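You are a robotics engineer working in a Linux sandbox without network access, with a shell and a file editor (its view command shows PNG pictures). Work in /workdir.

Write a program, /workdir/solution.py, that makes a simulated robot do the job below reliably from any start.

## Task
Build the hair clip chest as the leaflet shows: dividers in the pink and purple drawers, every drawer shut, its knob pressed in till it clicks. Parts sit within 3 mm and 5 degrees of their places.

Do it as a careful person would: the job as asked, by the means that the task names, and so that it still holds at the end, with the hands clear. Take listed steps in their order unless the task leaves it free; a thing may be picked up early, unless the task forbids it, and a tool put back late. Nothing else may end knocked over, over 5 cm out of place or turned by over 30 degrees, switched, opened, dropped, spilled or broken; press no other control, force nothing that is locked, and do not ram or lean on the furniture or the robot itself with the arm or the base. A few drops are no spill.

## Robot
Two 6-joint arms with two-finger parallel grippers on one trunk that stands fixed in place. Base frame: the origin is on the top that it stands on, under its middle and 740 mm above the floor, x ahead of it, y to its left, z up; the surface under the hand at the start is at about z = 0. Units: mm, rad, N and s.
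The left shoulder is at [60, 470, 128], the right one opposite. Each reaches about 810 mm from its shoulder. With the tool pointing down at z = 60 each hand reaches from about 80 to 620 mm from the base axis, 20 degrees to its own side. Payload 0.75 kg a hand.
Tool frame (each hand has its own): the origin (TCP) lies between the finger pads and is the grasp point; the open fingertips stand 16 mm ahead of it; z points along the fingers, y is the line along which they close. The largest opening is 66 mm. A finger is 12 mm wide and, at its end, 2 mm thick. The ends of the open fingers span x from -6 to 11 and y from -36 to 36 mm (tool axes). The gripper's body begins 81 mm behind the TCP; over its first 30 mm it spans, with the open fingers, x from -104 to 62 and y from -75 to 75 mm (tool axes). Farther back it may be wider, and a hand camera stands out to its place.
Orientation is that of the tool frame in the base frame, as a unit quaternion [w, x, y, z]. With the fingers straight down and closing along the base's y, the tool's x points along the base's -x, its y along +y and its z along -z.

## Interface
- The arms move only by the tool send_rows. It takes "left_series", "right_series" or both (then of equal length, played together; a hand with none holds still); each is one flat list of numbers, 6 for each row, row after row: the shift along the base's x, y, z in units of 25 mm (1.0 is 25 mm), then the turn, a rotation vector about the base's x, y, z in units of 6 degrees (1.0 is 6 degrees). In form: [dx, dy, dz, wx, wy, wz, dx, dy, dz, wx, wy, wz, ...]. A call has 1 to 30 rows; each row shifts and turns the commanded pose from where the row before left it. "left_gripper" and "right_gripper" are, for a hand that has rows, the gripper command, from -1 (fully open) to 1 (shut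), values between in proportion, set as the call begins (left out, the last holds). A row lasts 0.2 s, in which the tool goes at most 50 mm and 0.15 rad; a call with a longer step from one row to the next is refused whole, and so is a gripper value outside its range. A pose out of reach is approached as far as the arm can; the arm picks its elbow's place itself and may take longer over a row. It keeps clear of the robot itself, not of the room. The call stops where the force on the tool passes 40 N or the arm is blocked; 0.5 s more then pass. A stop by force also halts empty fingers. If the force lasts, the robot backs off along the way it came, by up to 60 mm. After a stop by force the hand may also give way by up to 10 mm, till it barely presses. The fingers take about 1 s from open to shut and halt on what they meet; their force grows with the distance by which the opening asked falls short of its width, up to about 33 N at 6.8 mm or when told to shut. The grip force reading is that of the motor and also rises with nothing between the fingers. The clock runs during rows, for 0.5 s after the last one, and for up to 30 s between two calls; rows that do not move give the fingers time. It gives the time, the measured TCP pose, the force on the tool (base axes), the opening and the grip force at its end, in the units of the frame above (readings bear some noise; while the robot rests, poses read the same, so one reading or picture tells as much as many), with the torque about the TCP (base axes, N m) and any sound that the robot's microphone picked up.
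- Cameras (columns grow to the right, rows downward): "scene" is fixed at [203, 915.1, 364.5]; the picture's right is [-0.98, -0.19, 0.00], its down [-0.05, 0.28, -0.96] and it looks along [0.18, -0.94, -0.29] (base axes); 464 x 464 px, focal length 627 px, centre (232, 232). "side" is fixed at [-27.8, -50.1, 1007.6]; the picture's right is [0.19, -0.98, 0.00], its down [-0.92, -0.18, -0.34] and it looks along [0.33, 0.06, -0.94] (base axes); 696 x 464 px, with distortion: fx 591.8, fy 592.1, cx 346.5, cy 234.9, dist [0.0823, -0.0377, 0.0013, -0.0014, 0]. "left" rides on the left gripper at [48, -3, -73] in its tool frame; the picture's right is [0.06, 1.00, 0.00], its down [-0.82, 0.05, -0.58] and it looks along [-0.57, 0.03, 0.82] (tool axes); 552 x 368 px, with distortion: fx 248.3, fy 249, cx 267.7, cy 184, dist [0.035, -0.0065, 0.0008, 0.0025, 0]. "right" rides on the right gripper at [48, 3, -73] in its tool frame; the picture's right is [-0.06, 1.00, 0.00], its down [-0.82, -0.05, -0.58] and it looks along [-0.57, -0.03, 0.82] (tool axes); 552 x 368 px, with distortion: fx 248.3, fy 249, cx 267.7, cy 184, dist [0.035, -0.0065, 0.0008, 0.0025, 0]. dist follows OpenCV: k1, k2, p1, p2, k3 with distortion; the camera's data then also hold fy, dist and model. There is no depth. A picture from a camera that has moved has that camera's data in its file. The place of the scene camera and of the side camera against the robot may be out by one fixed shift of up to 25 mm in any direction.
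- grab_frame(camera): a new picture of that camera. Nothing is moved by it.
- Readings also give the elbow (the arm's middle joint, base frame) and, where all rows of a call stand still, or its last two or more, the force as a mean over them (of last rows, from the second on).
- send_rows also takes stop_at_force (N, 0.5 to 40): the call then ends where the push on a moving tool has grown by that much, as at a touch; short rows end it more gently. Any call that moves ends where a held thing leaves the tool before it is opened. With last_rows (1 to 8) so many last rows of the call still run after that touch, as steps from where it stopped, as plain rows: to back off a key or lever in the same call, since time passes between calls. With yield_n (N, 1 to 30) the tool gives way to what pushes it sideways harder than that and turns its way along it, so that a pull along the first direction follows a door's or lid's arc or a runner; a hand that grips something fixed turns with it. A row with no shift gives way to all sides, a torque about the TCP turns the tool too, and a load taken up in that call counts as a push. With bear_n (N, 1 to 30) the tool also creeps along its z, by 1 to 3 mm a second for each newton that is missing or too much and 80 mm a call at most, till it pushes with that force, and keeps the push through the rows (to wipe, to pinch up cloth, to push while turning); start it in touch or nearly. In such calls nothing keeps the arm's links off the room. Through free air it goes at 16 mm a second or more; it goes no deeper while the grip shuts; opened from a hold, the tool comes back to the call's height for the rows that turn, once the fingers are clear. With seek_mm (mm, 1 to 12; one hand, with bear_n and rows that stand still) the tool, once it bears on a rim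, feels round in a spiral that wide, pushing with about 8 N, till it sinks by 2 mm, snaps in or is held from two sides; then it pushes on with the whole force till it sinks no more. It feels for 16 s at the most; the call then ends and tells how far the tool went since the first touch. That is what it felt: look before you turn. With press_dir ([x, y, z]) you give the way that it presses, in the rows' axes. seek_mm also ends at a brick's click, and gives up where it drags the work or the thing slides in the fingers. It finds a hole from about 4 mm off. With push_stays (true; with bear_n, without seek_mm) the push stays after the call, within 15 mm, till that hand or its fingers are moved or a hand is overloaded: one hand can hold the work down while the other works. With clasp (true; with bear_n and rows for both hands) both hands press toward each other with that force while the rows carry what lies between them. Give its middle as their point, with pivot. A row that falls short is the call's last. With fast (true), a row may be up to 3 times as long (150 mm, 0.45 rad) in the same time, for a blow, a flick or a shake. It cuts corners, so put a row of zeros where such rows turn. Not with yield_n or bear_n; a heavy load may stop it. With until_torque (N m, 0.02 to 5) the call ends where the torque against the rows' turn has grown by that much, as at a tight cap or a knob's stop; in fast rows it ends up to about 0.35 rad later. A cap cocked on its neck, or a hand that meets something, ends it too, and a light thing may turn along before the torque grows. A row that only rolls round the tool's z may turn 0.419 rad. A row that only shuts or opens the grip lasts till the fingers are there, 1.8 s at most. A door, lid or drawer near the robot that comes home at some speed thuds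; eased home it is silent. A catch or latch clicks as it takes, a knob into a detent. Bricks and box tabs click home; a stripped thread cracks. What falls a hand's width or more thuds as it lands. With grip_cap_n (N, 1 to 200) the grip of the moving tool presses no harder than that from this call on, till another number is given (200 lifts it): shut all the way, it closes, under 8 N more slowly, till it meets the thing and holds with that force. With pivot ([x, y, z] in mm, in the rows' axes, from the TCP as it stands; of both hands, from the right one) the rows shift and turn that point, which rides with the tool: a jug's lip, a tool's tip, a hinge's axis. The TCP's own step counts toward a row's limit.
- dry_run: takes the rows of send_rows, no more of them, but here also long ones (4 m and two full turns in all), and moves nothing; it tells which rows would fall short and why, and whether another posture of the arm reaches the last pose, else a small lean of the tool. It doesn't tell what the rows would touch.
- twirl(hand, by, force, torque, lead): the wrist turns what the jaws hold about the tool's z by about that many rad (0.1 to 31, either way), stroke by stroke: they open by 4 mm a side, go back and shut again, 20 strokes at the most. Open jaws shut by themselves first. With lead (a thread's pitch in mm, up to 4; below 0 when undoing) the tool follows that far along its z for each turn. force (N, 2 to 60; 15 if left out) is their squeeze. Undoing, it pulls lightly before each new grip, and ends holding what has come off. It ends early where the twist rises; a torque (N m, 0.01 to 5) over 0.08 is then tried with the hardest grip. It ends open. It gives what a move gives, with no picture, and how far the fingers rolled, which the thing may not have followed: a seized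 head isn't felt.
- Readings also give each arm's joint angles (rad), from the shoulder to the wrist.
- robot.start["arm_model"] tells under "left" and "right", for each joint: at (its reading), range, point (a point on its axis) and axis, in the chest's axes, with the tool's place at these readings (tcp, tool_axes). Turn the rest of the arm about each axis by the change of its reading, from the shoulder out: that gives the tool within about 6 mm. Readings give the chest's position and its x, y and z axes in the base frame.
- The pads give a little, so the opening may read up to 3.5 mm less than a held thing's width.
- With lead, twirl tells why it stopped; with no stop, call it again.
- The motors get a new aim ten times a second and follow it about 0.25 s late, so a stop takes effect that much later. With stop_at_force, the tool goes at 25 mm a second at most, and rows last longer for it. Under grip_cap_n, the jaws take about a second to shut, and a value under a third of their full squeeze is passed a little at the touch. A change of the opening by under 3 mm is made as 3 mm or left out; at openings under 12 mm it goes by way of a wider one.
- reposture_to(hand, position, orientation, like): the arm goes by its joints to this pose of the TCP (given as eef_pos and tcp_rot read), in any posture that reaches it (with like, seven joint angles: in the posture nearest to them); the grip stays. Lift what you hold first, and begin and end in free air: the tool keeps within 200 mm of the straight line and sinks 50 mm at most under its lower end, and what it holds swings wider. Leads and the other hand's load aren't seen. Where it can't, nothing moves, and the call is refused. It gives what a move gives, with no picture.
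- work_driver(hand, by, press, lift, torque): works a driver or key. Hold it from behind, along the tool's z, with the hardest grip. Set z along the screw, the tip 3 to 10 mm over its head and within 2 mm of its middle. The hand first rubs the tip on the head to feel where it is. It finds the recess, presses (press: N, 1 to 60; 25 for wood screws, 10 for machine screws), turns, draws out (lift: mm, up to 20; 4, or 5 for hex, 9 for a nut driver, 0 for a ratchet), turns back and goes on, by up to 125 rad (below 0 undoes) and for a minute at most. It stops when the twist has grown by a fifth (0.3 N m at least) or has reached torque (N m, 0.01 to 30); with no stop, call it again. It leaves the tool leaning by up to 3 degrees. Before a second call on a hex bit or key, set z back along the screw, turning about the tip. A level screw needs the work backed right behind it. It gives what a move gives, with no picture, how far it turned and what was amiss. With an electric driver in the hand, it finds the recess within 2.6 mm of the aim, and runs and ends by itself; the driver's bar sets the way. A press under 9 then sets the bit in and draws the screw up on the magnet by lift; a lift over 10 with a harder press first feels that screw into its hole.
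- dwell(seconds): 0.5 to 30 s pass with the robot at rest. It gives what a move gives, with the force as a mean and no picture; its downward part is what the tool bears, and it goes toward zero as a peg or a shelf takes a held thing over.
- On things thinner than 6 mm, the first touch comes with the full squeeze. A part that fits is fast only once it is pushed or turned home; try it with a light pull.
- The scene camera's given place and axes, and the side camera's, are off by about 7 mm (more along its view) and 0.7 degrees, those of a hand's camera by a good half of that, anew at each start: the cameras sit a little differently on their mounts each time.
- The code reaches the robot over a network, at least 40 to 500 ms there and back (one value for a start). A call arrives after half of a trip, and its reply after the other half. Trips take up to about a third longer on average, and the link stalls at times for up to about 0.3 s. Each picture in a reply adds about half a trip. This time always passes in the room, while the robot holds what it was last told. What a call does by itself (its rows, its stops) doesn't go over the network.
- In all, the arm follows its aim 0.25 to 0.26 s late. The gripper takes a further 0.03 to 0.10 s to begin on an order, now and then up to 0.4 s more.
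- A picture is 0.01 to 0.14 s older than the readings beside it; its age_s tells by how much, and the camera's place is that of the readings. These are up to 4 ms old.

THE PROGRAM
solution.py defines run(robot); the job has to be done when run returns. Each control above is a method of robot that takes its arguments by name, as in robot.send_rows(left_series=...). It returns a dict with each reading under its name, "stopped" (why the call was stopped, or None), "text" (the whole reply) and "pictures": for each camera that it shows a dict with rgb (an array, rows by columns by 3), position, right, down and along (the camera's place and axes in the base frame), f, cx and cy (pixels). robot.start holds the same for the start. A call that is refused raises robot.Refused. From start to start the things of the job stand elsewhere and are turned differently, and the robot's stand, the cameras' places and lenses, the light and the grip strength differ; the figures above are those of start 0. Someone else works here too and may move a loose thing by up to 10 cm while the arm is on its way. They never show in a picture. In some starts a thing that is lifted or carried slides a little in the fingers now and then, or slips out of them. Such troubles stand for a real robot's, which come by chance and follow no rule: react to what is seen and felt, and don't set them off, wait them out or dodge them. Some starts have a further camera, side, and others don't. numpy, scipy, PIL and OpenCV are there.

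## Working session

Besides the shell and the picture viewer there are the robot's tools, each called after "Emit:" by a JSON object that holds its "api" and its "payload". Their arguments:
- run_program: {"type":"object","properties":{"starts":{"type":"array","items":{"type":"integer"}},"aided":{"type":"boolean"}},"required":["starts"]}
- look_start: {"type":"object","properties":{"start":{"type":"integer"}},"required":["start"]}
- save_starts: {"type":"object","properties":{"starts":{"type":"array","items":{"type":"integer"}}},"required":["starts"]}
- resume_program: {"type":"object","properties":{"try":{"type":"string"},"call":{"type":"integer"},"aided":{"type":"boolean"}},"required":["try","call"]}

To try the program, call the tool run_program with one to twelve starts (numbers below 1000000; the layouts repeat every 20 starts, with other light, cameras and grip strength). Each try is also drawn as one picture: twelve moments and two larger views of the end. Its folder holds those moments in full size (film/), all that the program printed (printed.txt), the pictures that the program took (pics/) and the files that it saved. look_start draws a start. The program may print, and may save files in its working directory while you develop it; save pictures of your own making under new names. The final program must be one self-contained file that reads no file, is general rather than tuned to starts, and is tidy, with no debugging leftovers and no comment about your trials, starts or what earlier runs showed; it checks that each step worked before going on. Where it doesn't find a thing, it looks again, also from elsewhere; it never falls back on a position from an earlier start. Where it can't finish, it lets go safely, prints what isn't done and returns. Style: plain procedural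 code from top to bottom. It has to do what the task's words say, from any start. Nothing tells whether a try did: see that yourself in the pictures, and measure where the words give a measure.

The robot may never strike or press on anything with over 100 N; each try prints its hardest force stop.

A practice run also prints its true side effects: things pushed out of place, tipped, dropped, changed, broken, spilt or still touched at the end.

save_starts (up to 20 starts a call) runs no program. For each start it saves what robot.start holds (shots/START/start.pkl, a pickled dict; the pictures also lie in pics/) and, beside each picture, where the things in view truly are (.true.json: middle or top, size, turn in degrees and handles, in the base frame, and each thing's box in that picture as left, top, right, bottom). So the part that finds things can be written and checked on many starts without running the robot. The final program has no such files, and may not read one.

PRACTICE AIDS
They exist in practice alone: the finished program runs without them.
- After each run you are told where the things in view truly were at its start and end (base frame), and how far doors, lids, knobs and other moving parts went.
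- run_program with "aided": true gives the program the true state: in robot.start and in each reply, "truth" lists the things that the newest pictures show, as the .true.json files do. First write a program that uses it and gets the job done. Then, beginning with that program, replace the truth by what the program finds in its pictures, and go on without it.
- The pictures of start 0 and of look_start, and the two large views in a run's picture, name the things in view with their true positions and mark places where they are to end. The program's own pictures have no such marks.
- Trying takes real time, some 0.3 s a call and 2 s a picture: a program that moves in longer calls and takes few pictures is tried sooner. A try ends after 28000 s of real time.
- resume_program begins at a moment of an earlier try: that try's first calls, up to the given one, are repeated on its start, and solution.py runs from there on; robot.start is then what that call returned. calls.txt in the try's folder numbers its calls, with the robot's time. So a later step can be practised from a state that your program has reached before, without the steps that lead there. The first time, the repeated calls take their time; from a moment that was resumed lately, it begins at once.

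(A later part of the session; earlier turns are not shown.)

```bash
cd /workdir; cat src/c_model.py src/d_vis.py
```

```text
# ---------------------------------------------------------------- the parts' shapes
# A part's origin is the middle of its foot; x runs along its width and its front faces -y.

PLINTH, FLOOR, STOREY = 18.0, 4.3, 39.2
DRAWERS = ("purple", "green", "pink")
DRAWER_HEIGHT, RIB_HEIGHT, HOLE_HEIGHT = 34.0, 27.4, 17.0
DIVIDER_PLACE = shift(0, 3.05, 3.8)


def tier_boxes(z):
    top = z + STOREY
    return [(-68, 68, -50, 50, z, z + FLOOR), (-68, -60, -50, 50, z, top), (60, 68, -50, 50, z, top),
            (-68, 68, 44.8, 50, z, top), (-3, 3, -50, 50, z, top)]


DRAWER_BOXES = [(-28, 28, -47, 47, 0, 3), (-28, -25, -47, 47, 0, DRAWER_HEIGHT), (25, 28, -47, 47, 0, DRAWER_HEIGHT),
                (-28, 28, 44, 47, 0, DRAWER_HEIGHT), (-28, 28, -47, -41, 0, DRAWER_HEIGHT)]
DRAWER_BOXES += [(x, x + 5, y, y + 2.6, 0, RIB_HEIGHT) for x in (-26.8, 21.8) for y in (-1.65, 5.15)]
KNOB_PROFILE = [(0.7, 0), (0.7, 1.3), (1.4, 2.05), (5.6, 2.05), (5.6, 4.8), (6.3, 4.8), (10.5, 3.3), (11.2, 3.3), (11.2, 6.7),
                (12, 7.5), (19.2, 7.5), (20.2, 6.7), (20.2, 0)]
BOXES = dict(base=tier_boxes(PLINTH) + [(-78, 78, -59, 59, 0, PLINTH)], tier=tier_boxes(0),
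             top=[(-68, 68, -50, 50, 0, 10), (-33, 33, -6, 6, 26, 36)], divider=[(-24.5, 24.5, -1.5, 1.5, 0, 28)],
             purple=DRAWER_BOXES, green=DRAWER_BOXES, pink=DRAWER_BOXES, rack=[(-40, 40, -40, 40, -5, 7)],
             knob=[(-a, a, -b, b, 12, 19) for a, b in ((7.1, 2.4), (5.3, 5.3), (2.4, 7.1))]
             + [(-3.1, 3.1, -3.1, 3.1, 6, 6.5), (-2.5, 2.5, -2.5, 2.5, 6, 20), (-1, 1, -1, 1, 0, 6)])
COLOUR = dict(base="wood", tier="wood", top="wood", divider="white", purple="purple", green="green", pink="pink",
              knob="brass", rack=None)
COUNTS = dict(base=1, tier=2, top=1, purple=2, green=2, pink=2, divider=4, knob=6)
# How each kind may rest: on the table, on a tray, in a rack, or lying.
RESTS = dict(base=[shift()], tier=[shift(z=4)], top=[shift(z=4)], purple=[shift(z=4)], green=[shift(z=4)], pink=[shift(z=4)],
             divider=[shift(z=5)], knob=[shift(z=6), shift(z=11) @ spin(Y, -90)])
LIKE_SIDES = dict(top=[shift(), spin(Z, 180)], divider=[shift(), spin(Z, 180)], knob=[spin(Z, a) for a in range(0, 360, 30)])
shapes = {}


def inside(boxes, points):
    return ((points[:, None] > boxes[:, 0::2]) & (points[:, None] < boxes[:, 1::2])).all(2).any(1)


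def hidden(boxes, eye, points):
    """Which points a box hides from the eye."""
    d = points - eye + 1e-9
    low, high = (boxes[:, 0::2] + 0.15 - eye) / d[:, None], (boxes[:, 1::2] - 0.15 - eye) / d[:, None]
    enter, leave = np.minimum(low, high).max(2), np.maximum(low, high).min(2)
    return ((enter < leave) & (enter < 1) & (leave > 0)).any(1)


def box_edges(boxes, spacing):
    """Samples of the outer edges: point, the normals of the two faces, the length that each stands for."""
    rows = []
    for box in boxes:
        for a in range(3):
            b, c = (a + 1) % 3, (a + 2) % 3
            length = box[2 * a + 1] - box[2 * a]
            count = max(1, int(round(length / spacing)))
            for i, j in ((0, 0), (0, 1), (1, 0), (1, 1)):
                for k in range(count):
                    point = np.zeros(3)
                    point[[a, b, c]] = box[2 * a] + (k + 0.5) * length / count, box[2 * b + i], box[2 * c + j]
                    rows.append(np.r_[point, np.eye(3)[b] * (2 * i - 1), np.eye(3)[c] * (2 * j - 1), length / count])
    E = np.array(rows)
    p, m, n = E[:, :3], 0.2 * E[:, 3:6], 0.2 * E[:, 6:9]
    return np.unique(E[~(inside(boxes, p + m - n) | inside(boxes, p - m + n) | inside(boxes, p + m + n))].round(4), axis=0)


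def round_edges(profile):
    """The like for a turned part: its rims, and the lines between narrow facets along it."""
    rows = []
    profile = np.array(profile, float)
    runs = unit(np.diff(profile, axis=0))
    for angle in np.arange(36) * 10.0:
        here, before, after = (spin(Z, angle + d)[:3, :3] for d in (0, -5, 5))
        normals = [np.array([dz, 0, -dr]) for dz, dr in runs]
        for k, ((z0, r0), (z1, r1)) in enumerate(zip(profile[:-1], profile[1:])):
            if k and runs[k - 1, 0] * runs[k, 1] < runs[k - 1, 1] * runs[k, 0] and (r0 > 4 or angle % 30 == 0):
                rows.append(np.r_[here @ (r0, 0, z0), here @ normals[k - 1], here @ normals[k], r0 / (5.7 if r0 > 4 else 1.9)])
            for f in (np.arange(int(z1 - z0)) + 0.5) / max(int(z1 - z0), 1):
                rows.append(np.r_[here @ (r0 + f * (r1 - r0), 0, z0 + f * (z1 - z0)), before @ normals[k], after @ normals[k], 1])
    return np.array(rows)


def shape(kind):
    """A kind's boxes, edge samples (with a number for the line that each lies on) and bounds."""
    if kind not in shapes:
        boxes = np.array(BOXES[kind], float)
        E = round_edges(KNOB_PROFILE) if kind == "knob" else box_edges(boxes, 1.5 if kind == "divider" else 3.0)
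        if kind == "base":
            E = E[(np.abs(E[:, 0]) < 69) | (np.abs(E[:, 1]) < 50.5)]
        if kind == "top":
            E = E[E[:, 2] < 11]
        if kind in DRAWERS:
            faint = (np.abs(E[:, 0]) < 24.5) & (np.abs(E[:, 1]) < 9) & ((E[:, 1] > 7) | (E[:, 4] + E[:, 7] == 0))
            ring = [np.array([np.cos(a), 0, np.sin(a)]) for a in np.arange(12) * np.pi / 6]
            E = np.r_[E[~faint], [np.r_[2.6 * r + (0, -47, HOLE_HEIGHT), -Y, -r, 1.5] for r in ring]]
        lines = np.c_[E[:, 3:9].round(), (E[:, :3] * E[:, 3:6]).sum(1).round(), (E[:, :3] * E[:, 6:9]).sum(1).round()]
        E = np.c_[E, np.unique(lines + 0.0, axis=0, return_inverse=True)[1].ravel()]
        shapes[kind] = dict(boxes=boxes, edges=E, low=boxes[:, 0::2].min(0), high=boxes[:, 1::2].max(0))
    return shapes[kind]


# ---------------------------------------------------------------- pictures

# The finger's outline in tool axes, with y counted outward from the middle of its pad.
FINGER_LINES = np.array([[(13.35, 14.8, -13.9), (7.57, 2.83, 14.3)], [(8.48, 0.14, 16.0), (-2.0, -0.16, 15.4)],
                         [(-2.9, 0.11, 14.6), (-21.26, 5.19, -36.1)]])
FINGER_HULLS = [[(8.5, 0, 16), (7.6, 2.8, 16), (-2.4, 0, 16), (19.7, 28, -45), (-30, 7.5, -60), (-30, 40, -60)],
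                [(25.2, 5, -45), (25.2, 70, -45), (-30, 7.5, -60), (-30, 70, -60)]]
TABLE_CHROMA, GREY_CHROMA = np.array([0.32, 0.03]), np.array([0.06, 0.0])
LINE_ERROR = 0.1


def project(view, points):
    """Pixels of points given in the camera's axes."""
    z = np.maximum(points[..., 2], 1.0)
    x, y = points[..., 0] / z, points[..., 1] / z
    k1, k2, p1, p2, k3 = view["dist"]
    r = np.minimum(x * x + y * y, 3.0)
    g = 1 + r * (k1 + r * (k2 + r * k3))
    return np.stack([view["f"] * (x * g + 2 * p1 * x * y + p2 * (r + 2 * x * x)) + view["cx"] - 0.5,
                     view["fy"] * (y * g + p1 * (r + 2 * y * y) + 2 * p2 * x * y) + view["cy"] - 0.5], -1)


def rays(view, pixels):
    K = np.array([[view["f"], 0, view["cx"] - 0.5], [0, view["fy"], view["cy"] - 0.5], [0, 0, 1]])
    flat = cv2.undistortPoints(np.array(pixels, float).reshape(-1, 1, 2), K, np.array(view["dist"], float)).reshape(-1, 2)
    return np.c_[flat, np.ones(len(flat))]


def pixel_jacobian(view, T, points):
    """Pixels of a part's points, and how they move with small steps of the part."""
    pixels = project(view, carry(T, points))
    steps = np.diag([1e-2] * 3 + [1e-4] * 3)
    return pixels, np.stack([(project(view, carry(nudge(T, s), points)) - pixels) / s.sum() for s in steps], -1)


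def sample(image, pixels, how=cv2.INTER_LINEAR):
    grid = pixels.reshape(len(pixels), -1, 2).astype(np.float32)
    return cv2.remap(image, grid, None, how, borderMode=cv2.BORDER_REPLICATE).reshape(pixels.shape[:-1] + image.shape[2:])


def blur(image, sigma):
    return cv2.GaussianBlur(image.astype(np.float32), (0, 0), sigma)


def chroma(rgb):
    L = np.log(blur(rgb, 1.0) + 6)
    return np.dstack([L[..., 0] - L[..., 2], L[..., 1] - (L[..., 0] + L[..., 2]) / 2])


def balance_colours(hand, view):
    """Finds the camera's colour cast from the two commonest bright colours: neutral grey and the warmer table."""
    c, light = blur(chroma(view["rgb"]), 2.0), blur(view["rgb"].mean(2), 1.0)
    bright = light > 0.6 * np.percentile(light, 90)

    def like(colour, warmth):
        return bright & (np.abs(c - colour - (warmth, 0)) < (0.07, 0.12)).all(2)

    warmth = max(np.arange(-0.3, 0.35, 0.02), key=lambda u: like(TABLE_CHROMA, u).mean() * like(GREY_CHROMA, u).mean())
    table = like(TABLE_CHROMA, warmth)
    arms[hand]["cast"] = np.median(c[table], axis=0) - TABLE_CHROMA
    arms[hand]["light"] = float(np.median(light[table]))


def colour_mask(view, colour):
    """How much each pixel looks like the colour, from 0 to 1."""
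    if colour not in view:
        u, v = np.moveaxis(view["chroma"], 2, 0)
        light = blur(view["rgb"].mean(2), 0.7) / arms[view["hand"]]["light"]
        ridge = cv2.morphologyEx(light, cv2.MORPH_TOPHAT, np.ones((11, 11), np.uint8))
        margins = dict(ridge=[(0.3 - np.abs(u - 0.03)) / 0.06, (0.12 - np.abs(v)) / 0.05, (light - 0.72) / 0.15, (ridge - 0.25) / 0.15],
                       wood=[(u - 0.5) / 0.12, (v + 0.08) / 0.05, (0.2 * u + 0.05 - v) / 0.05],
                       brass=[(u - 0.62) / 0.12, (v - 0.2 * u + 0.02) / 0.03],
                       purple=[(-0.16 - v) / 0.08, (0.06 - u) / 0.1], pink=[(-0.13 - v) / 0.08, (u - 0.12) / 0.1],
                       green=[(v - 0.16) / 0.08, (0.25 - u) / 0.1],
                       white=[(0.2 - np.abs(u - 0.03)) / 0.06, (0.1 - np.abs(v)) / 0.05, (light - 0.66) / 0.12])[colour]
        view[colour] = (np.clip(0.5 + np.min(margins, axis=0), 0, 1) * view["free"]).astype(np.float32)
    return view[colour]


def finger_points(points, width):
    """Points of one finger's outline for both fingers, in tool axes."""
    one = np.array(points, float) + (0, width / 2, 0)
    return one * (1, -1, 1), one


def make_view(hand, picture):
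    arm = arms[hand]
    view = dict(picture, hand=hand, fy=picture.get("fy", picture["f"]), dist=picture.get("dist", [0.0] * 5))
    view["smooth"] = blur(view["rgb"], 0.7) * (110 / arm["light"])
    view["chroma"] = chroma(view["rgb"]) - arm["cast"]
    covered = np.zeros(view["rgb"].shape[:2], np.uint8)
    for hull in FINGER_HULLS:
        for points in finger_points(hull, arm["width"]):
            pixels = project(view, carry(inverse(arm["mount"]), points))
            cv2.fillConvexPoly(covered, cv2.convexHull(pixels.round().astype(np.int32)), 1)
    view["free"] = cv2.dilate(covered, np.ones((7, 7), np.uint8)) == 0
    return view


def in_view(view, points):
    """Which points (camera's axes) show in the picture, clear of the fingers."""
    pixels = project(view, points)
    height, width = view["free"].shape
    good = (points[..., 2] > 15) & (pixels > 3).all(-1) & (pixels < (width - 4, height - 4)).all(-1)
    at = np.where(good[..., None], pixels, 0).astype(int)
    return good & view["free"][at[..., 1], at[..., 0]]


def edge_offsets(image, pixels, normals, reach):
    """Along each normal: the offsets tried, where the change peaks (finely), and the change there."""
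    offsets = np.arange(-reach - 1, reach + 1.01, 0.5)
    line = pixels[:, None] + normals[:, None] * offsets[:, None]
    side = normals[:, None, ::-1] * (1, -1)
    profile = sum(sample(image, line + side * s, cv2.INTER_CUBIC) for s in (-1.2, 0, 1.2)) / 3
    change = np.linalg.norm(profile[:, 2:] - profile[:, :-2], axis=2)
    before, here, after = change[:, :-2], change[:, 1:-1], change[:, 2:]
    peaks = (here >= after) & (here > before)
    fine = offsets[2:-2] + 0.25 * peaks * (before - after) / np.minimum(before - 2 * here + after, -1e-6)
    return fine, here * peaks


def find_mount(hand, picture, reply):
    """Where the camera sits on the hand, from the outline of the open fingers. Returns its covariance."""
    arm = arms[hand]
    axes = np.array([picture["right"], picture["down"], picture["along"]]).T
    nominal = inverse(read_pose(reply, hand)) @ pose(picture["position"], turn_of(axes))
    arm["mount"] = nominal
    view = make_view(hand, picture)
    along = np.concatenate([[a + (b - a) * f for f in np.linspace(*span)]
                            for (a, b), span in zip(FINGER_LINES, ((0.03, 0.97, 20), (0.2, 0.8, 6), (0.03, 0.97, 20)))])
    ahead = along + 0.3 * np.repeat(unit(FINGER_LINES[:, 1] - FINGER_LINES[:, 0]), (20, 6, 20), axis=0)
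    points, further = np.vstack(finger_points(along, arm["width"])), np.vstack(finger_points(ahead, arm["width"]))
    seen = carry(inverse(nominal), points)
    tangents = unit(project(view, carry(inverse(nominal), further)) - project(view, seen))
    outward = tangents[:, ::-1] * (-1, 1) * np.sign(points[:, 1:2])
    light = np.log(blur(view["rgb"].max(2), 2.0) + 30)
    grid = np.stack(np.meshgrid(np.arange(-9, 10), np.arange(-9, 10), np.arange(-18, 19, 1.5)), -1).reshape(-1, 3)
    pixels = project(view, seen - grid[:, None])
    contrast = np.minimum(sample(light, pixels + 3 * outward) - sample(light, pixels - 3 * outward), 0.5).mean(1)
    mount = nudge(nominal, np.r_[grid[contrast.argmax()], 0, 0, 0])
    prior = np.diag(1 / np.array([5, 5, 7, 0.006, 0.006, 0.006]) ** 2)
    for reach in (5, 4, 3, 2, 2, 2):
        pixels, J = pixel_jacobian(view, np.eye(4), carry(inverse(mount), points))
        fine, change = edge_offsets(view["smooth"], pixels, outward, reach)
        dark = 1 / (sample(light, pixels[:, None] + outward[:, None] * (fine[..., None] - 2.5)) - 2.5) ** 4
        best = (change * dark).argmax(1)[:, None]
        miss, strength = np.take_along_axis(fine, best, 1)[:, 0], np.take_along_axis(change, best, 1)[:, 0]
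        A = -np.einsum("ni,nij->nj", outward, J)
        weight = np.minimum(strength / 20, 1) / (1 + (miss / (0.25 * reach)) ** 2)
        information = A.T @ (A * weight[:, None]) + prior
        mount = nudge(mount, np.linalg.solve(information, A.T @ (weight * miss) + prior @ step_to(mount, nominal)))
    arm["mount"] = mount
    return np.linalg.inv(information) + np.diag([0.3, 0.3, 0.6, 0.001, 0.001, 0.001]) ** 2


# ---------------------------------------------------------------- fitting a part to a picture

def skims_knob(eye, E):
    """Which edge samples of a knob lie on its silhouette: a ray just outside them misses the knob."""
    ray, normal = unit(E[:, :3] - eye), E[:, 3:6] + E[:, 6:9]
    outside = E[:, :3] + 0.3 * unit(normal - ray * (normal * ray).sum(1, keepdims=True))
    along = outside[:, None] + ray[:, None] * np.arange(-22, 22, 0.5)[:, None]
    return (np.hypot(along[..., 0], along[..., 1]) > np.interp(along[..., 2], *np.transpose(KNOB_PROFILE))).all(1)


def outline(view, kind, T, blockers):
    """The edge samples that show of a part at T in the camera's axes; blockers are other parts there.

    A wooden face counts only where a strip of it, two pixels wide, shows along the edge.
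    """
    eye, E, wooden = inverse(T)[:3, 3], shape(kind)["edges"], COLOUR[kind] == "wood"
    facing = np.stack([(unit(eye - E[:, :3]) * E[:, k:k + 3]).sum(1) for k in (3, 6)], 1)
    keep = facing.prod(1) < 0 if kind == "knob" else facing.max(1) > 0.05
    keep &= in_view(view, carry(T, E[:, :3]))
    keep[keep] = skims_knob(eye, E[keep]) if kind == "knob" else ~hidden(shape(kind)["boxes"], eye, E[keep, :3])
    for other, place in blockers:
        into, boxes = inverse(place) @ T, shape(other)["boxes"]
        p, m, n = E[keep, :3], E[keep, 3:6], E[keep, 6:9]
        gone = hidden(boxes, inverse(place)[:3, 3], carry(into, p))
        if COLOUR[other] == COLOUR[kind]:
            gone |= inside(boxes, carry(into, p + 1.6 * m - n)) | inside(boxes, carry(into, p + 1.6 * n - m))
        elif kind in DRAWERS:
            gone |= inside(boxes, carry(into, p + (0, 1.5, 4)))
        elif wooden and other in DRAWERS:
            gone |= inside(boxes, carry(into, p + (0, 3, 2))) & (np.maximum(m, n)[:, 2] > 0.5)
        keep[keep] = ~gone
    E, facing = E[keep], facing[keep]
    if wooden:
        width = 2 * np.linalg.norm(eye - E[:, :3], axis=1, keepdims=True) / view["f"] / facing.clip(0.05)
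        for k, (face, other_face) in enumerate(((E[:, 3:6], E[:, 6:9]), (E[:, 6:9], E[:, 3:6]))):
            strip = E[:, :3] - other_face * width[:, k:k + 1]
            shows = inside(shape(kind)["boxes"], strip - 0.3 * face)
            for other, place in blockers:
                shows &= ~hidden(shape(other)["boxes"], inverse(place)[:3, 3], carry(inverse(place) @ T, strip))
            facing[~shows, k] = np.minimum(facing[~shows, k], 0)
        E, facing = E[facing.max(1) > 0.05], facing[facing.max(1) > 0.05]
    onto_face = -np.where(facing[:, :1] > facing[:, 1:], E[:, 6:9], E[:, 3:6])
    pixels, J = pixel_jacobian(view, T, E[:, :3])
    tangents = project(view, carry(T, E[:, :3] + 0.1 * unit(np.cross(E[:, 3:6], E[:, 6:9])))) - pixels
    normals = unit(tangents[:, ::-1] * (-1, 1))
    normals *= np.where((np.einsum("nij,nj->ni", J[..., :3], onto_face) * normals).sum(1) > 0, -1, 1)[:, None]
    # A drawer is brighter on top than on its shaded inner faces; lit says on which side of the edge the top lies.
    inner = (kind in DRAWERS) & (np.abs(E[:, :2]) < (26, 45)).all(1) & (E[:, 5] + E[:, 8] > 0.5)
    lit = inner * np.where(onto_face[:, 2] < -0.5, -1, 1)
    return dict(points=E[:, :3], pixels=pixels, normals=normals, J=J, rim=facing.min(1) < 0, line=E[:, 10].astype(int), lit=lit,
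                size=np.minimum(np.linalg.norm(tangents, axis=1) * 10 * E[:, 9] / 6, 1),
                tinted=(E[:, 2] > PLINTH + 0.1) | (kind != "base"))


def edge_maps(view, sigma):
    """For each of eight directions, how near each pixel is to an edge across that direction."""
    if "edges" not in view:
        gx, gy = cv2.Sobel(view["smooth"], -1, 1, 0) / 8, cv2.Sobel(view["smooth"], -1, 0, 1) / 8
        xx, xy, yy = (gx * gx).sum(2), (gx * gy).sum(2), (gy * gy).sum(2)
        across = [np.sqrt(np.abs(xx * c * c + 2 * xy * c * s + yy * s * s))
                  for c, s in ((np.cos(a), np.sin(a)) for a in np.arange(8) * np.pi / 8)]
        view["edges"] = [np.where(view["free"], np.clip((across[k] - 1.3 * across[(k + 4) % 8] - 0.6) / 4, 0, 1), 0.15)
                         for k in range(8)]
    if ("edges", sigma) not in view:
        view["edges", sigma] = np.vstack([blur(image, sigma) for image in view["edges"]])
    return view["edges", sigma]


def search(view, kind, T, spread, blockers):
    """Narrows a wide guess (T, with covariance spread) down by rounds of random tries."""
    rng = np.random.default_rng(0)
    height, width = view["free"].shape
    tint = np.where(view["free"], colour_mask(view, COLOUR[kind]), 0.5)
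    for _ in range(9):
        edge = outline(view, kind, T, blockers)
        if len(edge["points"]) < 12:
            break
        pick = rng.permutation(len(edge["points"]))[:140]
        pixels, normals, J, rim, tinted, lit = (edge[key][pick] for key in ("pixels", "normals", "J", "rim", "tinted", "lit"))
        scatter = np.sqrt(np.einsum("nij,jk,nik->", J, spread, J) / len(J) / 2)
        if scatter < 0.8:
            break
        sigma = 1.0 if scatter < 3 else 2.0 if scatter < 8 else 4.0
        tries = rng.standard_normal((1500, 6)) @ np.linalg.cholesky(spread).T
        at = np.clip(pixels + np.einsum("nij,kj->kni", J, tries), 0, (width - 1, height - 1))
        layer = np.round(np.arctan2(normals[:, 1], normals[:, 0]) / np.pi * 8) % 8 * height
        score = sample(edge_maps(view, sigma), at + np.c_[0 * layer, layer]).mean(1) * (1 + sigma / 2)
        soft = blur(tint, sigma)
        score += (sample(soft, at - normals * sigma) * tinted).mean(1)
        score -= (sample(soft, at + normals * (1 + 1.5 * sigma)) * rim * tinted).mean(1) * 0.7
        if lit.any():
            grey = blur(view["smooth"].mean(2), sigma)
            score += (np.tanh((sample(grey, at - normals * sigma) - sample(grey, at + normals * sigma)) / 8) * lit).mean(1)
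        best = tries[np.argsort(-score)[:25]]
        T, spread = nudge(T, best[:8].mean(0)), np.cov(best.T) + 0.1 * spread
    return T


def refine(view, kind, T, guess, spread, blockers):
    """Draws the part's edges onto those of the picture. Returns the fit, or None if too little shows."""
    tint, prior = colour_mask(view, COLOUR[kind]), np.linalg.inv(spread)
    image, inset = (60 * np.minimum(view["chroma"][..., :1], 0.85), 3) if kind == "knob" else (view["smooth"], 1.5)
    for reach in (3, 2.5, 2, 1.5, 1.5):
        edge = outline(view, kind, T, blockers)
        pixels, normals = edge["pixels"], edge["normals"]
        if len(pixels) < 12:
            return None
        fine, change = edge_offsets(image, pixels, normals, reach)
        coloured = sample(tint, pixels[:, None] + normals[:, None] * (fine[..., None] - inset))
        coloured = np.where(edge["tinted"][:, None] & (kind != "divider"), np.minimum(1.0, 0.1 + 2 * coloured), 1.0)
        if kind == "knob":
            coloured *= 1 - sample(tint, pixels[:, None] + normals[:, None] * (fine[..., None] + 2.5))
        within, beyond = (sample(view["smooth"], pixels[:, None] + normals[:, None] * (fine[..., None] + s)).sum(2) for s in (-1, 1))
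        merit = np.clip(change / 8 - 0.2, 0, 1) * coloured * ((within - beyond) * edge["lit"][:, None] >= 0)
        best = (merit * np.exp(-0.5 * (fine / (0.7 * reach)) ** 2)).argmax(1)[:, None]
        miss, merit = np.take_along_axis(fine, best, 1)[:, 0], np.take_along_axis(merit, best, 1)[:, 0]
        A, step = np.einsum("ni,nij->nj", normals, edge["J"]), np.zeros(6)
        if kind == "knob":
            # Brass glints, so its colour gives the edge, and that lies a little off all round.
            share = 0.85 * merit / (merit.sum() + 1e-6)
            A, miss = 0.6 * (A - share @ A), 0.6 * (miss - share @ miss)
        for _ in range(4):
            weight = merit * edge["size"] / (1 + ((miss - A @ step) / (0.25 * reach)) ** 2) / np.where(edge["tinted"], 0.35, 1.5) ** 2
            step = np.linalg.solve(A.T @ (A * weight[:, None]) + prior, A.T @ (weight * miss) + prior @ step_to(T, guess))
        T, miss = nudge(T, step), miss - A @ step
    matched = np.minimum(4 * merit, 1) * np.exp(-0.5 * (miss / 0.6) ** 2) * edge["size"]
    weight /= 1 + np.bincount(edge["line"], weight)[edge["line"]] * (A[:, :3] ** 2).sum(1) * LINE_ERROR ** 2
    U, strength, V = np.linalg.svd(A * np.sqrt(weight)[:, None], full_matrices=False)
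    return dict(kind=kind, pose=T, rows=strength[:, None] * V, miss=U.T @ (np.sqrt(weight) * miss), support=matched.sum(),
                quality=matched.sum() / edge["size"].sum(), pixels=pixels, matched=matched / edge["size"])


def fit_part(view, kind, guess, spread, blockers):
    return refine(view, kind, search(view, kind, guess, spread, blockers), guess, spread, blockers)
```

```bash
cd /workdir; cat src/e_filter.py
```

```text
# ---------------------------------------------------------------- the filter
# Per arm it keeps 24 numbers: joint offsets, flex under weight, a local joint error, the camera's mount.
# Per part it keeps a pose: in the base frame, or in the tool's axes while a hand holds the part.

parts = {}
belief = {}
strays = {}
GOOD_FIT = dict(base=0.5, tier=0.5, top=0.55, purple=0.55, green=0.55, pink=0.55, divider=0.45, knob=0.45)


def sigmas(along, turn):
    """A covariance from standard deviations along the axes (mm) and about them (degrees)."""
    return np.diag(np.r_[along * np.ones(3), np.radians(turn) * np.ones(3)] ** 2)


def set_up_filter(start):
    for kind, count in COUNTS.items():
        for k in range(count):
            name = kind if count == 1 else "%s %d" % (kind, k + 1)
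            parts[name] = dict(kind=kind, slot=48 + 6 * len(parts), pose=np.eye(4), hand=None, carrier=None,
                               lost=True, racked=False, built=False)
    belief["P"] = np.zeros((48 + 6 * len(parts),) * 2)
    for k, (hand, arm) in enumerate(arms.items()):
        picture = start["pictures"][hand]
        balance_colours(hand, picture)
        arm["slot"] = 24 * k
        block = np.diag(np.r_[[0.04] * 6, [0.0, 0.002, 0.003, 0.02, 0.02, 0.0], [LOCAL_ERROR] * 6, np.zeros(6)] ** 2)
        block[18:, 18:] = find_mount(hand, picture, start)
        belief["P"][24 * k:24 * k + 24, 24 * k:24 * k + 24] = block


def put(name, T, spread, hand=None):
    """Sets a part's pose anew."""
    part, P = parts[name], belief["P"]
    own = slice(part["slot"], part["slot"] + 6)
    P[own], P[:, own] = 0, 0
    P[own, own] = spread
    part.update(pose=T, hand=hand, lost=False)


def loosen(names, spread):
    """Allows that the parts have moved as one, by spread in the axes of the first."""
    G = np.zeros((len(belief["P"]), 6))
    for name in names:
        G[parts[name]["slot"]:parts[name]["slot"] + 6] = adjoint(inverse(where(name)) @ where(names[0]))
    belief["P"] += G @ spread @ G.T


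def attach(name, carrier, place, spread):
    """Sets a part down at a place in the axes of another, and counts it to the chest."""
    put(name, where(carrier) @ place, spread)
    P, A = belief["P"], adjoint(inverse(place))
    own, other = (slice(parts[n]["slot"], parts[n]["slot"] + 6) for n in (name, carrier))
    P[own] = A @ P[other]
    P[:, own] = P[:, other] @ A.T
    P[own, own] += spread
    parts[name].update(built=True, carrier=carrier)


def respin(name, side):
    """Counts a symmetric part as turned to another of its like sides."""
    part, P, A = parts[name], belief["P"], adjoint(inverse(side))
    own = slice(part["slot"], part["slot"] + 6)
    P[own] = A @ P[own]
    P[:, own] = P[:, own] @ A.T
    part["pose"] = part["pose"] @ side


def where(name):
    part = parts[name]
    return tool(part["hand"]) @ part["pose"] if part["hand"] else part["pose"]


def camera(hand):
    return tool(hand) @ arms[hand]["mount"]


def arm_rows(hand, T, with_mount):
    """How the filter's numbers move a frame at T that rides on the hand, in that frame's axes."""
    arm = arms[hand]
    at, J = jacobian(hand, true_joints(hand))
    J = adjoint(inverse(T) @ at) @ J
    G = np.zeros((6, len(belief["P"])))
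    G[:, arm["slot"]:arm["slot"] + 18] = np.c_[J, J * weight_torque(hand, arm["q"]), J]
    if with_mount:
        G[:, arm["slot"] + 18:arm["slot"] + 24] = adjoint(inverse(T) @ at @ arm["mount"])
    return G


def expect(hand, name):
    """The part's pose in the camera's axes, and how the filter's numbers move it."""
    part, T = parts[name], where(name)
    G = -arm_rows(hand, T, True)
    G[:, part["slot"]:part["slot"] + 6] = np.eye(6)
    if part["hand"]:
        G += arm_rows(part["hand"], T, False)
    return inverse(camera(hand)) @ T, G


def absorb(hand, name, fit):
    """Corrects the filter by a fit of the part in the hand's picture."""
    P, A = belief["P"], fit["rows"]
    noise = np.eye(6) + A @ sigmas(0.08, 0.06) @ A.T
    done = np.zeros(len(P))
    for _ in range(3):
        T, G = expect(hand, name)
        H = A @ G
        gain = np.linalg.solve(H @ P @ H.T + noise, H @ P).T
        step = gain @ (fit["miss"] - A @ step_to(fit["pose"], T) + H @ done) - done
        done += step
        for arm in arms.values():
            own = step[arm["slot"]:arm["slot"] + 24]
            arm.update(offset=arm["offset"] + own[:6], flex=arm["flex"] + own[6:12], local=arm["local"] + own[12:18],
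                       mount=nudge(arm["mount"], own[18:]))
        for part in parts.values():
            part["pose"] = nudge(part["pose"], step[part["slot"]:part["slot"] + 6])
    P -= gain @ H @ P
    belief["P"] = (P + P.T) / 2


def surprise(hand, name, fit, extra=0):
    """The squared distance, in standard deviations, between a fit and what the filter expected."""
    T, G = expect(hand, name)
    A = fit["rows"]
    miss = fit["miss"] - A @ step_to(fit["pose"], T)
    return miss @ np.linalg.solve(np.eye(6) + A @ (G @ belief["P"] @ G.T + sigmas(0.12, 0.1) + extra) @ A.T, miss)


def age_arms():
    """Forgets the local joint errors as the arms move on."""
    P = belief["P"]
    for hand, arm in arms.items():
        own, kept = slice(arm["slot"] + 12, arm["slot"] + 18), local_share(hand, arm["q"])
        P[own] *= kept
        P[:, own] *= kept
        P[own, own] += np.eye(6) * (1 - kept ** 2) * LOCAL_ERROR ** 2
        arm.update(local=arm["local"] * kept, looked=arm["q"])


def look(robot, hand):
    picture = robot.grab_frame(camera=hand)["pictures"][hand]
    age_arms()
    return make_view(hand, picture)


def blockers_of(hand, name, T):
    """The other known parts that may hide a part at T from the hand's camera, in the camera's axes."""
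    to_camera = inverse(camera(hand))
    found = [("rack", T)] if parts[name]["racked"] else []
    for other, part in parts.items():
        if other != name and not part["lost"]:
            place = to_camera @ where(other)
            share = np.clip(place[:3, 3] @ T[:3, 3] / (T[:3, 3] @ T[:3, 3]), 0, 1)
            if norm(place[:3, 3] - share * T[:3, 3]) < 160:
                found.append((part["kind"], place))
    return found


def measure(view, name, extra=0):
    """Fits a known part where the filter expects it, give or take extra. Returns the fit, or None."""
    hand = view["hand"]
    T, G = expect(hand, name)
    spread = 2 * G @ belief["P"] @ G.T + sigmas(0.3, 0.3) + extra
    return fit_part(view, parts[name]["kind"], T, spread, blockers_of(hand, name, T))


def upright(T, spread):
    """A spread given in the base's axes, in those of T."""
    A = np.kron(np.eye(2), T[:3, :3].T)
    return A @ spread @ A.T


def play(name, slack):
    """The spread of a part that has moved by about slack: between the pads, in its seat or on the table."""
    part = parts[name]
    if part["hand"]:
        A = adjoint(inverse(part["pose"]) @ pose(PAD))
        return A @ sigmas(np.array([0.6, 0.1, 0.6]) * slack, np.array([0.6, 2.0, 0.3]) * slack) @ A.T
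    if part["built"] and COLOUR[part["kind"]] != "wood":
        return sigmas(slack * (Y if part["kind"] in DRAWERS else Z), 0)
    return upright(where(name), sigmas(slack * (X + Y), 0.6 * slack * Z))


def moves_with(name):
    """The part and those that go along when it moves."""
    whole = parts[name]["built"] and COLOUR[parts[name]["kind"]] == "wood"
    return [name] + [other for other, part in parts.items()
                     if other != name and part["built"] and (whole or part["carrier"] == name)]


def sight(view, name, slacks=(0, 3, 9)):
    """Measures a part and corrects the filter, allowing that it moved if it must have. Tells whether it showed."""
    hand, part = view["hand"], parts[name]
    slides = part["built"] and part["kind"] in DRAWERS
    own = sigmas(0.35, 0.3) + play(name, 10 * slides)
    best, merit = None, GOOD_FIT[part["kind"]] - 0.08 * part["built"]
    for slack in slacks:
        fit = measure(view, name, play(name, slack))
        note(view, name, slack, fit)
        if fit and fit["support"] > (3 if part["kind"] == "knob" else 8) and surprise(hand, name, fit, own + play(name, slack + 1)) < 30:
            doubt = (0.2 if part["built"] else 0.12) * (surprise(hand, name, fit, own) > 30)
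            if fit["quality"] - doubt > merit:
                best, merit = fit, fit["quality"] - doubt
        if merit > GOOD_FIT[part["kind"]] + 0.1 and (slack or not slides):
            break
    if best and surprise(hand, name, best) > 22:
        loosen([name], sigmas(0.35, 0.3))
        slack = next((slack for slack in (0.5, 1, 2, 4, 8) if surprise(hand, name, best, play(name, slack)) < 15), 16)
        loosen(moves_with(name), play(name, 2 * slack))
        log('    moved', name, slack)
    if best:
        absorb(hand, name, best)
    return best is not None


# ---------------------------------------------------------------- finding parts

def known():
    return [name for name, part in parts.items() if not part["lost"] and not part["hand"]]


def loose(kind):
    return [name for name in known() if parts[name]["kind"] == kind and not parts[name]["built"]]


def lost(kind):
    return [name for name, part in parts.items() if part["kind"] == kind and part["lost"]]


def lose(name):
    """Counts a part as lost, and keeps in mind where it was last."""
    strays[parts[name]["kind"]] = where(name)[:3, 3] * (X + Y)
    put(name, where(name), sigmas(3, 3))
    parts[name].update(lost=True, built=False, carrier=None)


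def bounds(kind, T):
    """The least and the greatest corner of the box round a part at T."""
    form = shape(kind)
    middle, half = carry(T, (form["low"] + form["high"]) / 2), np.abs(T[:3, :3]) @ (form["high"] - form["low"]) / 2
    return middle - half, middle + half


def taken(eye, point):
    """Whether a known part stands at the point, or a part of the chest hides it from the eye."""
    for name in known():
        form, into = shape(parts[name]["kind"]), inverse(where(name))
        box, p = np.c_[form["low"] - 5, form["high"] + 5].reshape(1, 6), carry(into, [point])
        if inside(box, p)[0] or (parts[name]["built"] and hidden(box, carry(into, eye), p)[0]):
            return True
    return False


def guesses(view, kind, rest, count):
    """Poses, from the rest pose shifted and turned on the table, where the picture has the part's colour and outline."""
    rng = np.random.default_rng(0)
    tint = colour_mask(view, "ridge" if kind == "divider" else COLOUR[kind])
    rows, columns = np.nonzero(tint > 0.7)
    if len(rows) < 12:
        return []
    low, high = bounds("tier", shift(z=PLINTH) @ rest) if kind == "base" else bounds(kind, rest)
    high[2] -= dict(base=0, top=28).get(kind, 0)
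    level_seen = high[2] if kind == "divider" else (low[2] + high[2]) / 2
    eye, pick = camera(view["hand"]), rng.integers(len(rows), size=15000)
    d = rays(view, np.c_[columns[pick], rows[pick]]) @ eye[:3, :3].T
    spots = eye[:3, 3] + d * ((level_seen - eye[2, 3]) / np.minimum(d[:, 2], -1e-3))[:, None]
    spots = spots[(spots[:, 0] > 70) & (spots[:, 0] < 545) & (np.abs(spots[:, 1]) < 600)]
    if not len(spots):
        return []
    yaws = rng.uniform(0, np.pi, len(spots))
    ring = np.array([(x, y) for x in (-1, -0.5, 0, 0.5, 1) for y in (-1, -0.5, 0, 0.5, 1) if max(abs(x), abs(y)) == 1])
    soft = blur(np.where(view["free"], tint, 0.4), 1.0 if kind in ("divider", "knob") else 2.0)

    def tint_at(flat, z):
        x = spots[:, :1] + np.outer(np.cos(yaws), flat[:, 0]) - np.outer(np.sin(yaws), flat[:, 1])
        y = spots[:, 1:2] + np.outer(np.sin(yaws), flat[:, 0]) + np.outer(np.cos(yaws), flat[:, 1])
        points = carry(inverse(eye), np.stack([x, y, 0 * x + z], -1))
        return np.where(in_view(view, points), sample(soft, project(view, points)), 0.4)

    half = (high - low)[:2] / 2
    within, around = ring * np.maximum(half - 4, 0), ring * (half + 6)
    score = (tint_at(within, high[2]) + tint_at(within, level_seen)).mean(1) / 2
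    beside = np.minimum(tint_at(around, high[2]), tint_at(around, low[2]))
    score -= beside.max(1) if kind == "divider" else beside.mean(1)
    if kind == "knob":
        flips = range(0, 360, 30 if rest[2, 2] < 0.9 else 360)
    else:
        flips = (0,) if kind in ("top", "divider") else (0, 180)
    found = []
    while len(found) < count * len(flips) and score.max() > 0.25:
        k = score.argmax()
        if not taken(eye[:3, 3], spots[k] - 2 * Z):
            found += [pose(spots[k]) @ spin(Z, np.degrees(yaws[k]) + flip) @ shift(*-(low + high)[:2] / 2, -level_seen) @ rest
                      for flip in flips]
        close = np.linalg.norm(spots - spots[k], axis=1) < max(14, 0.6 * half.min())
        score[close & ((np.abs(np.sin(yaws - yaws[k])) < 0.5) | (kind == "knob"))] = -1
    return found


def merit_of(fit):
    """The edges that a fit explains, less those that it misses."""
    return fit["support"] * (1 - 0.8 * (1 / fit["quality"] - 1)) if fit and fit["quality"] > 0.1 else -np.inf


def try_guess(view, name, T):
    """Fits a lost part near the guess T, which holds in the picture but leaves the distance and the tilt open."""
    put(name, T, np.zeros((6, 6)))
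    parts[name].update(lost=True, racked=parts[name]["kind"] in ("divider", "knob") and T[2, 2] > 0.9)
    seen, G = expect(view["hand"], name)
    doubt = np.diag(upright(inverse(T), G @ belief["P"] @ G.T))
    ray = np.r_[(T[:3, 3] - camera(view["hand"])[:3, 3]), 0, 0, 0]
    spread = sigmas(np.array([3, 3, 1]), np.array([0, 0, 8])) + np.diag(np.r_[0, 0, 0, doubt[3:5] + 2e-5, 0])
    spread += np.outer(ray, ray) * (doubt[2] + 4) / ray[2] ** 2
    return fit_part(view, parts[name]["kind"], seen, upright(T, spread), blockers_of(view["hand"], name, seen))


def second_guesses(view, name, T):
    """Where a first fit from the guess T has the part, set back on its rest along the line of sight; also front to back."""
    fit, eye = try_guess(view, name, T), camera(view["hand"])
    if not fit or fit["quality"] < 0.45:
        return []
    if parts[name]["kind"] in ("divider", "knob"):
        return [T]
    seen = eye @ fit["pose"]
    ray = seen[:3, 3] - eye[:3, 3]
    T = pose(eye[:3, 3] + ray * (T[2, 3] - eye[2, 3]) / ray[2]) @ spin(Z, heading(seen))
    return [T] if parts[name]["kind"] == "top" else [T, T @ spin(Z, 180)]


def discover(view, kinds):
    """Enters the lost parts of these kinds, which share a colour, that the picture shows well."""
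    hand, tries = view["hand"], []
    for kind in kinds:
        missing = lost(kind)
        for rest in RESTS[kind] if missing else []:
            first = guesses(view, kind, rest, len(missing) + 2 + 2 * (kind in ("base", "top", "divider")))
            for T in [T for guess in first for T in second_guesses(view, missing[0], guess)]:
                fit = try_guess(view, missing[0], T)
                if fit and fit["quality"] > 0.62 and in_view(view, carry(fit["pose"], shape(kind)["edges"][:, :3])).mean() > 0.7:
                    tries.append((merit_of(fit), kind, T, fit, parts[missing[0]]["racked"]))
    for merit, kind, T, fit, racked in sorted(tries, key=lambda entry: -entry[0]):
        middle = np.mean(bounds(kind, camera(hand) @ fit["pose"]), axis=0)
        if lost(kind) and merit > 2 and not taken(camera(hand)[:3, 3], middle):
            name = lost(kind)[0]
            height = 0.5 if kind == "base" else 3 if parts["base"]["built"] and not racked else 1.5
            put(name, T, upright(T, sigmas(np.array([40, 40, height]), np.array([0.2, 0.2, 30]))))
            parts[name].update(racked=racked, lost=surprise(hand, name, fit) > 30)
            note(view, name, -1, fit)
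            if not parts[name]["lost"]:
                absorb(hand, name, fit)


def share_in_view(view, name):
    return in_view(view, carry(expect(view["hand"], name)[0], shape(parts[name]["kind"])["edges"][:, :3])).mean()


def take_stock(view):
    """Measures the known large parts that a picture shows, and looks in it for the lost parts."""
    for name in known():
        if parts[name]["kind"] not in ("divider", "knob") and not parts[name]["built"] and share_in_view(view, name) > 0.7:
            sight(view, name, (0,))
    for kinds in (["purple"], ["green"], ["pink"], ["base", "tier", "top"], ["divider"], ["knob"]):
        discover(view, kinds)
```

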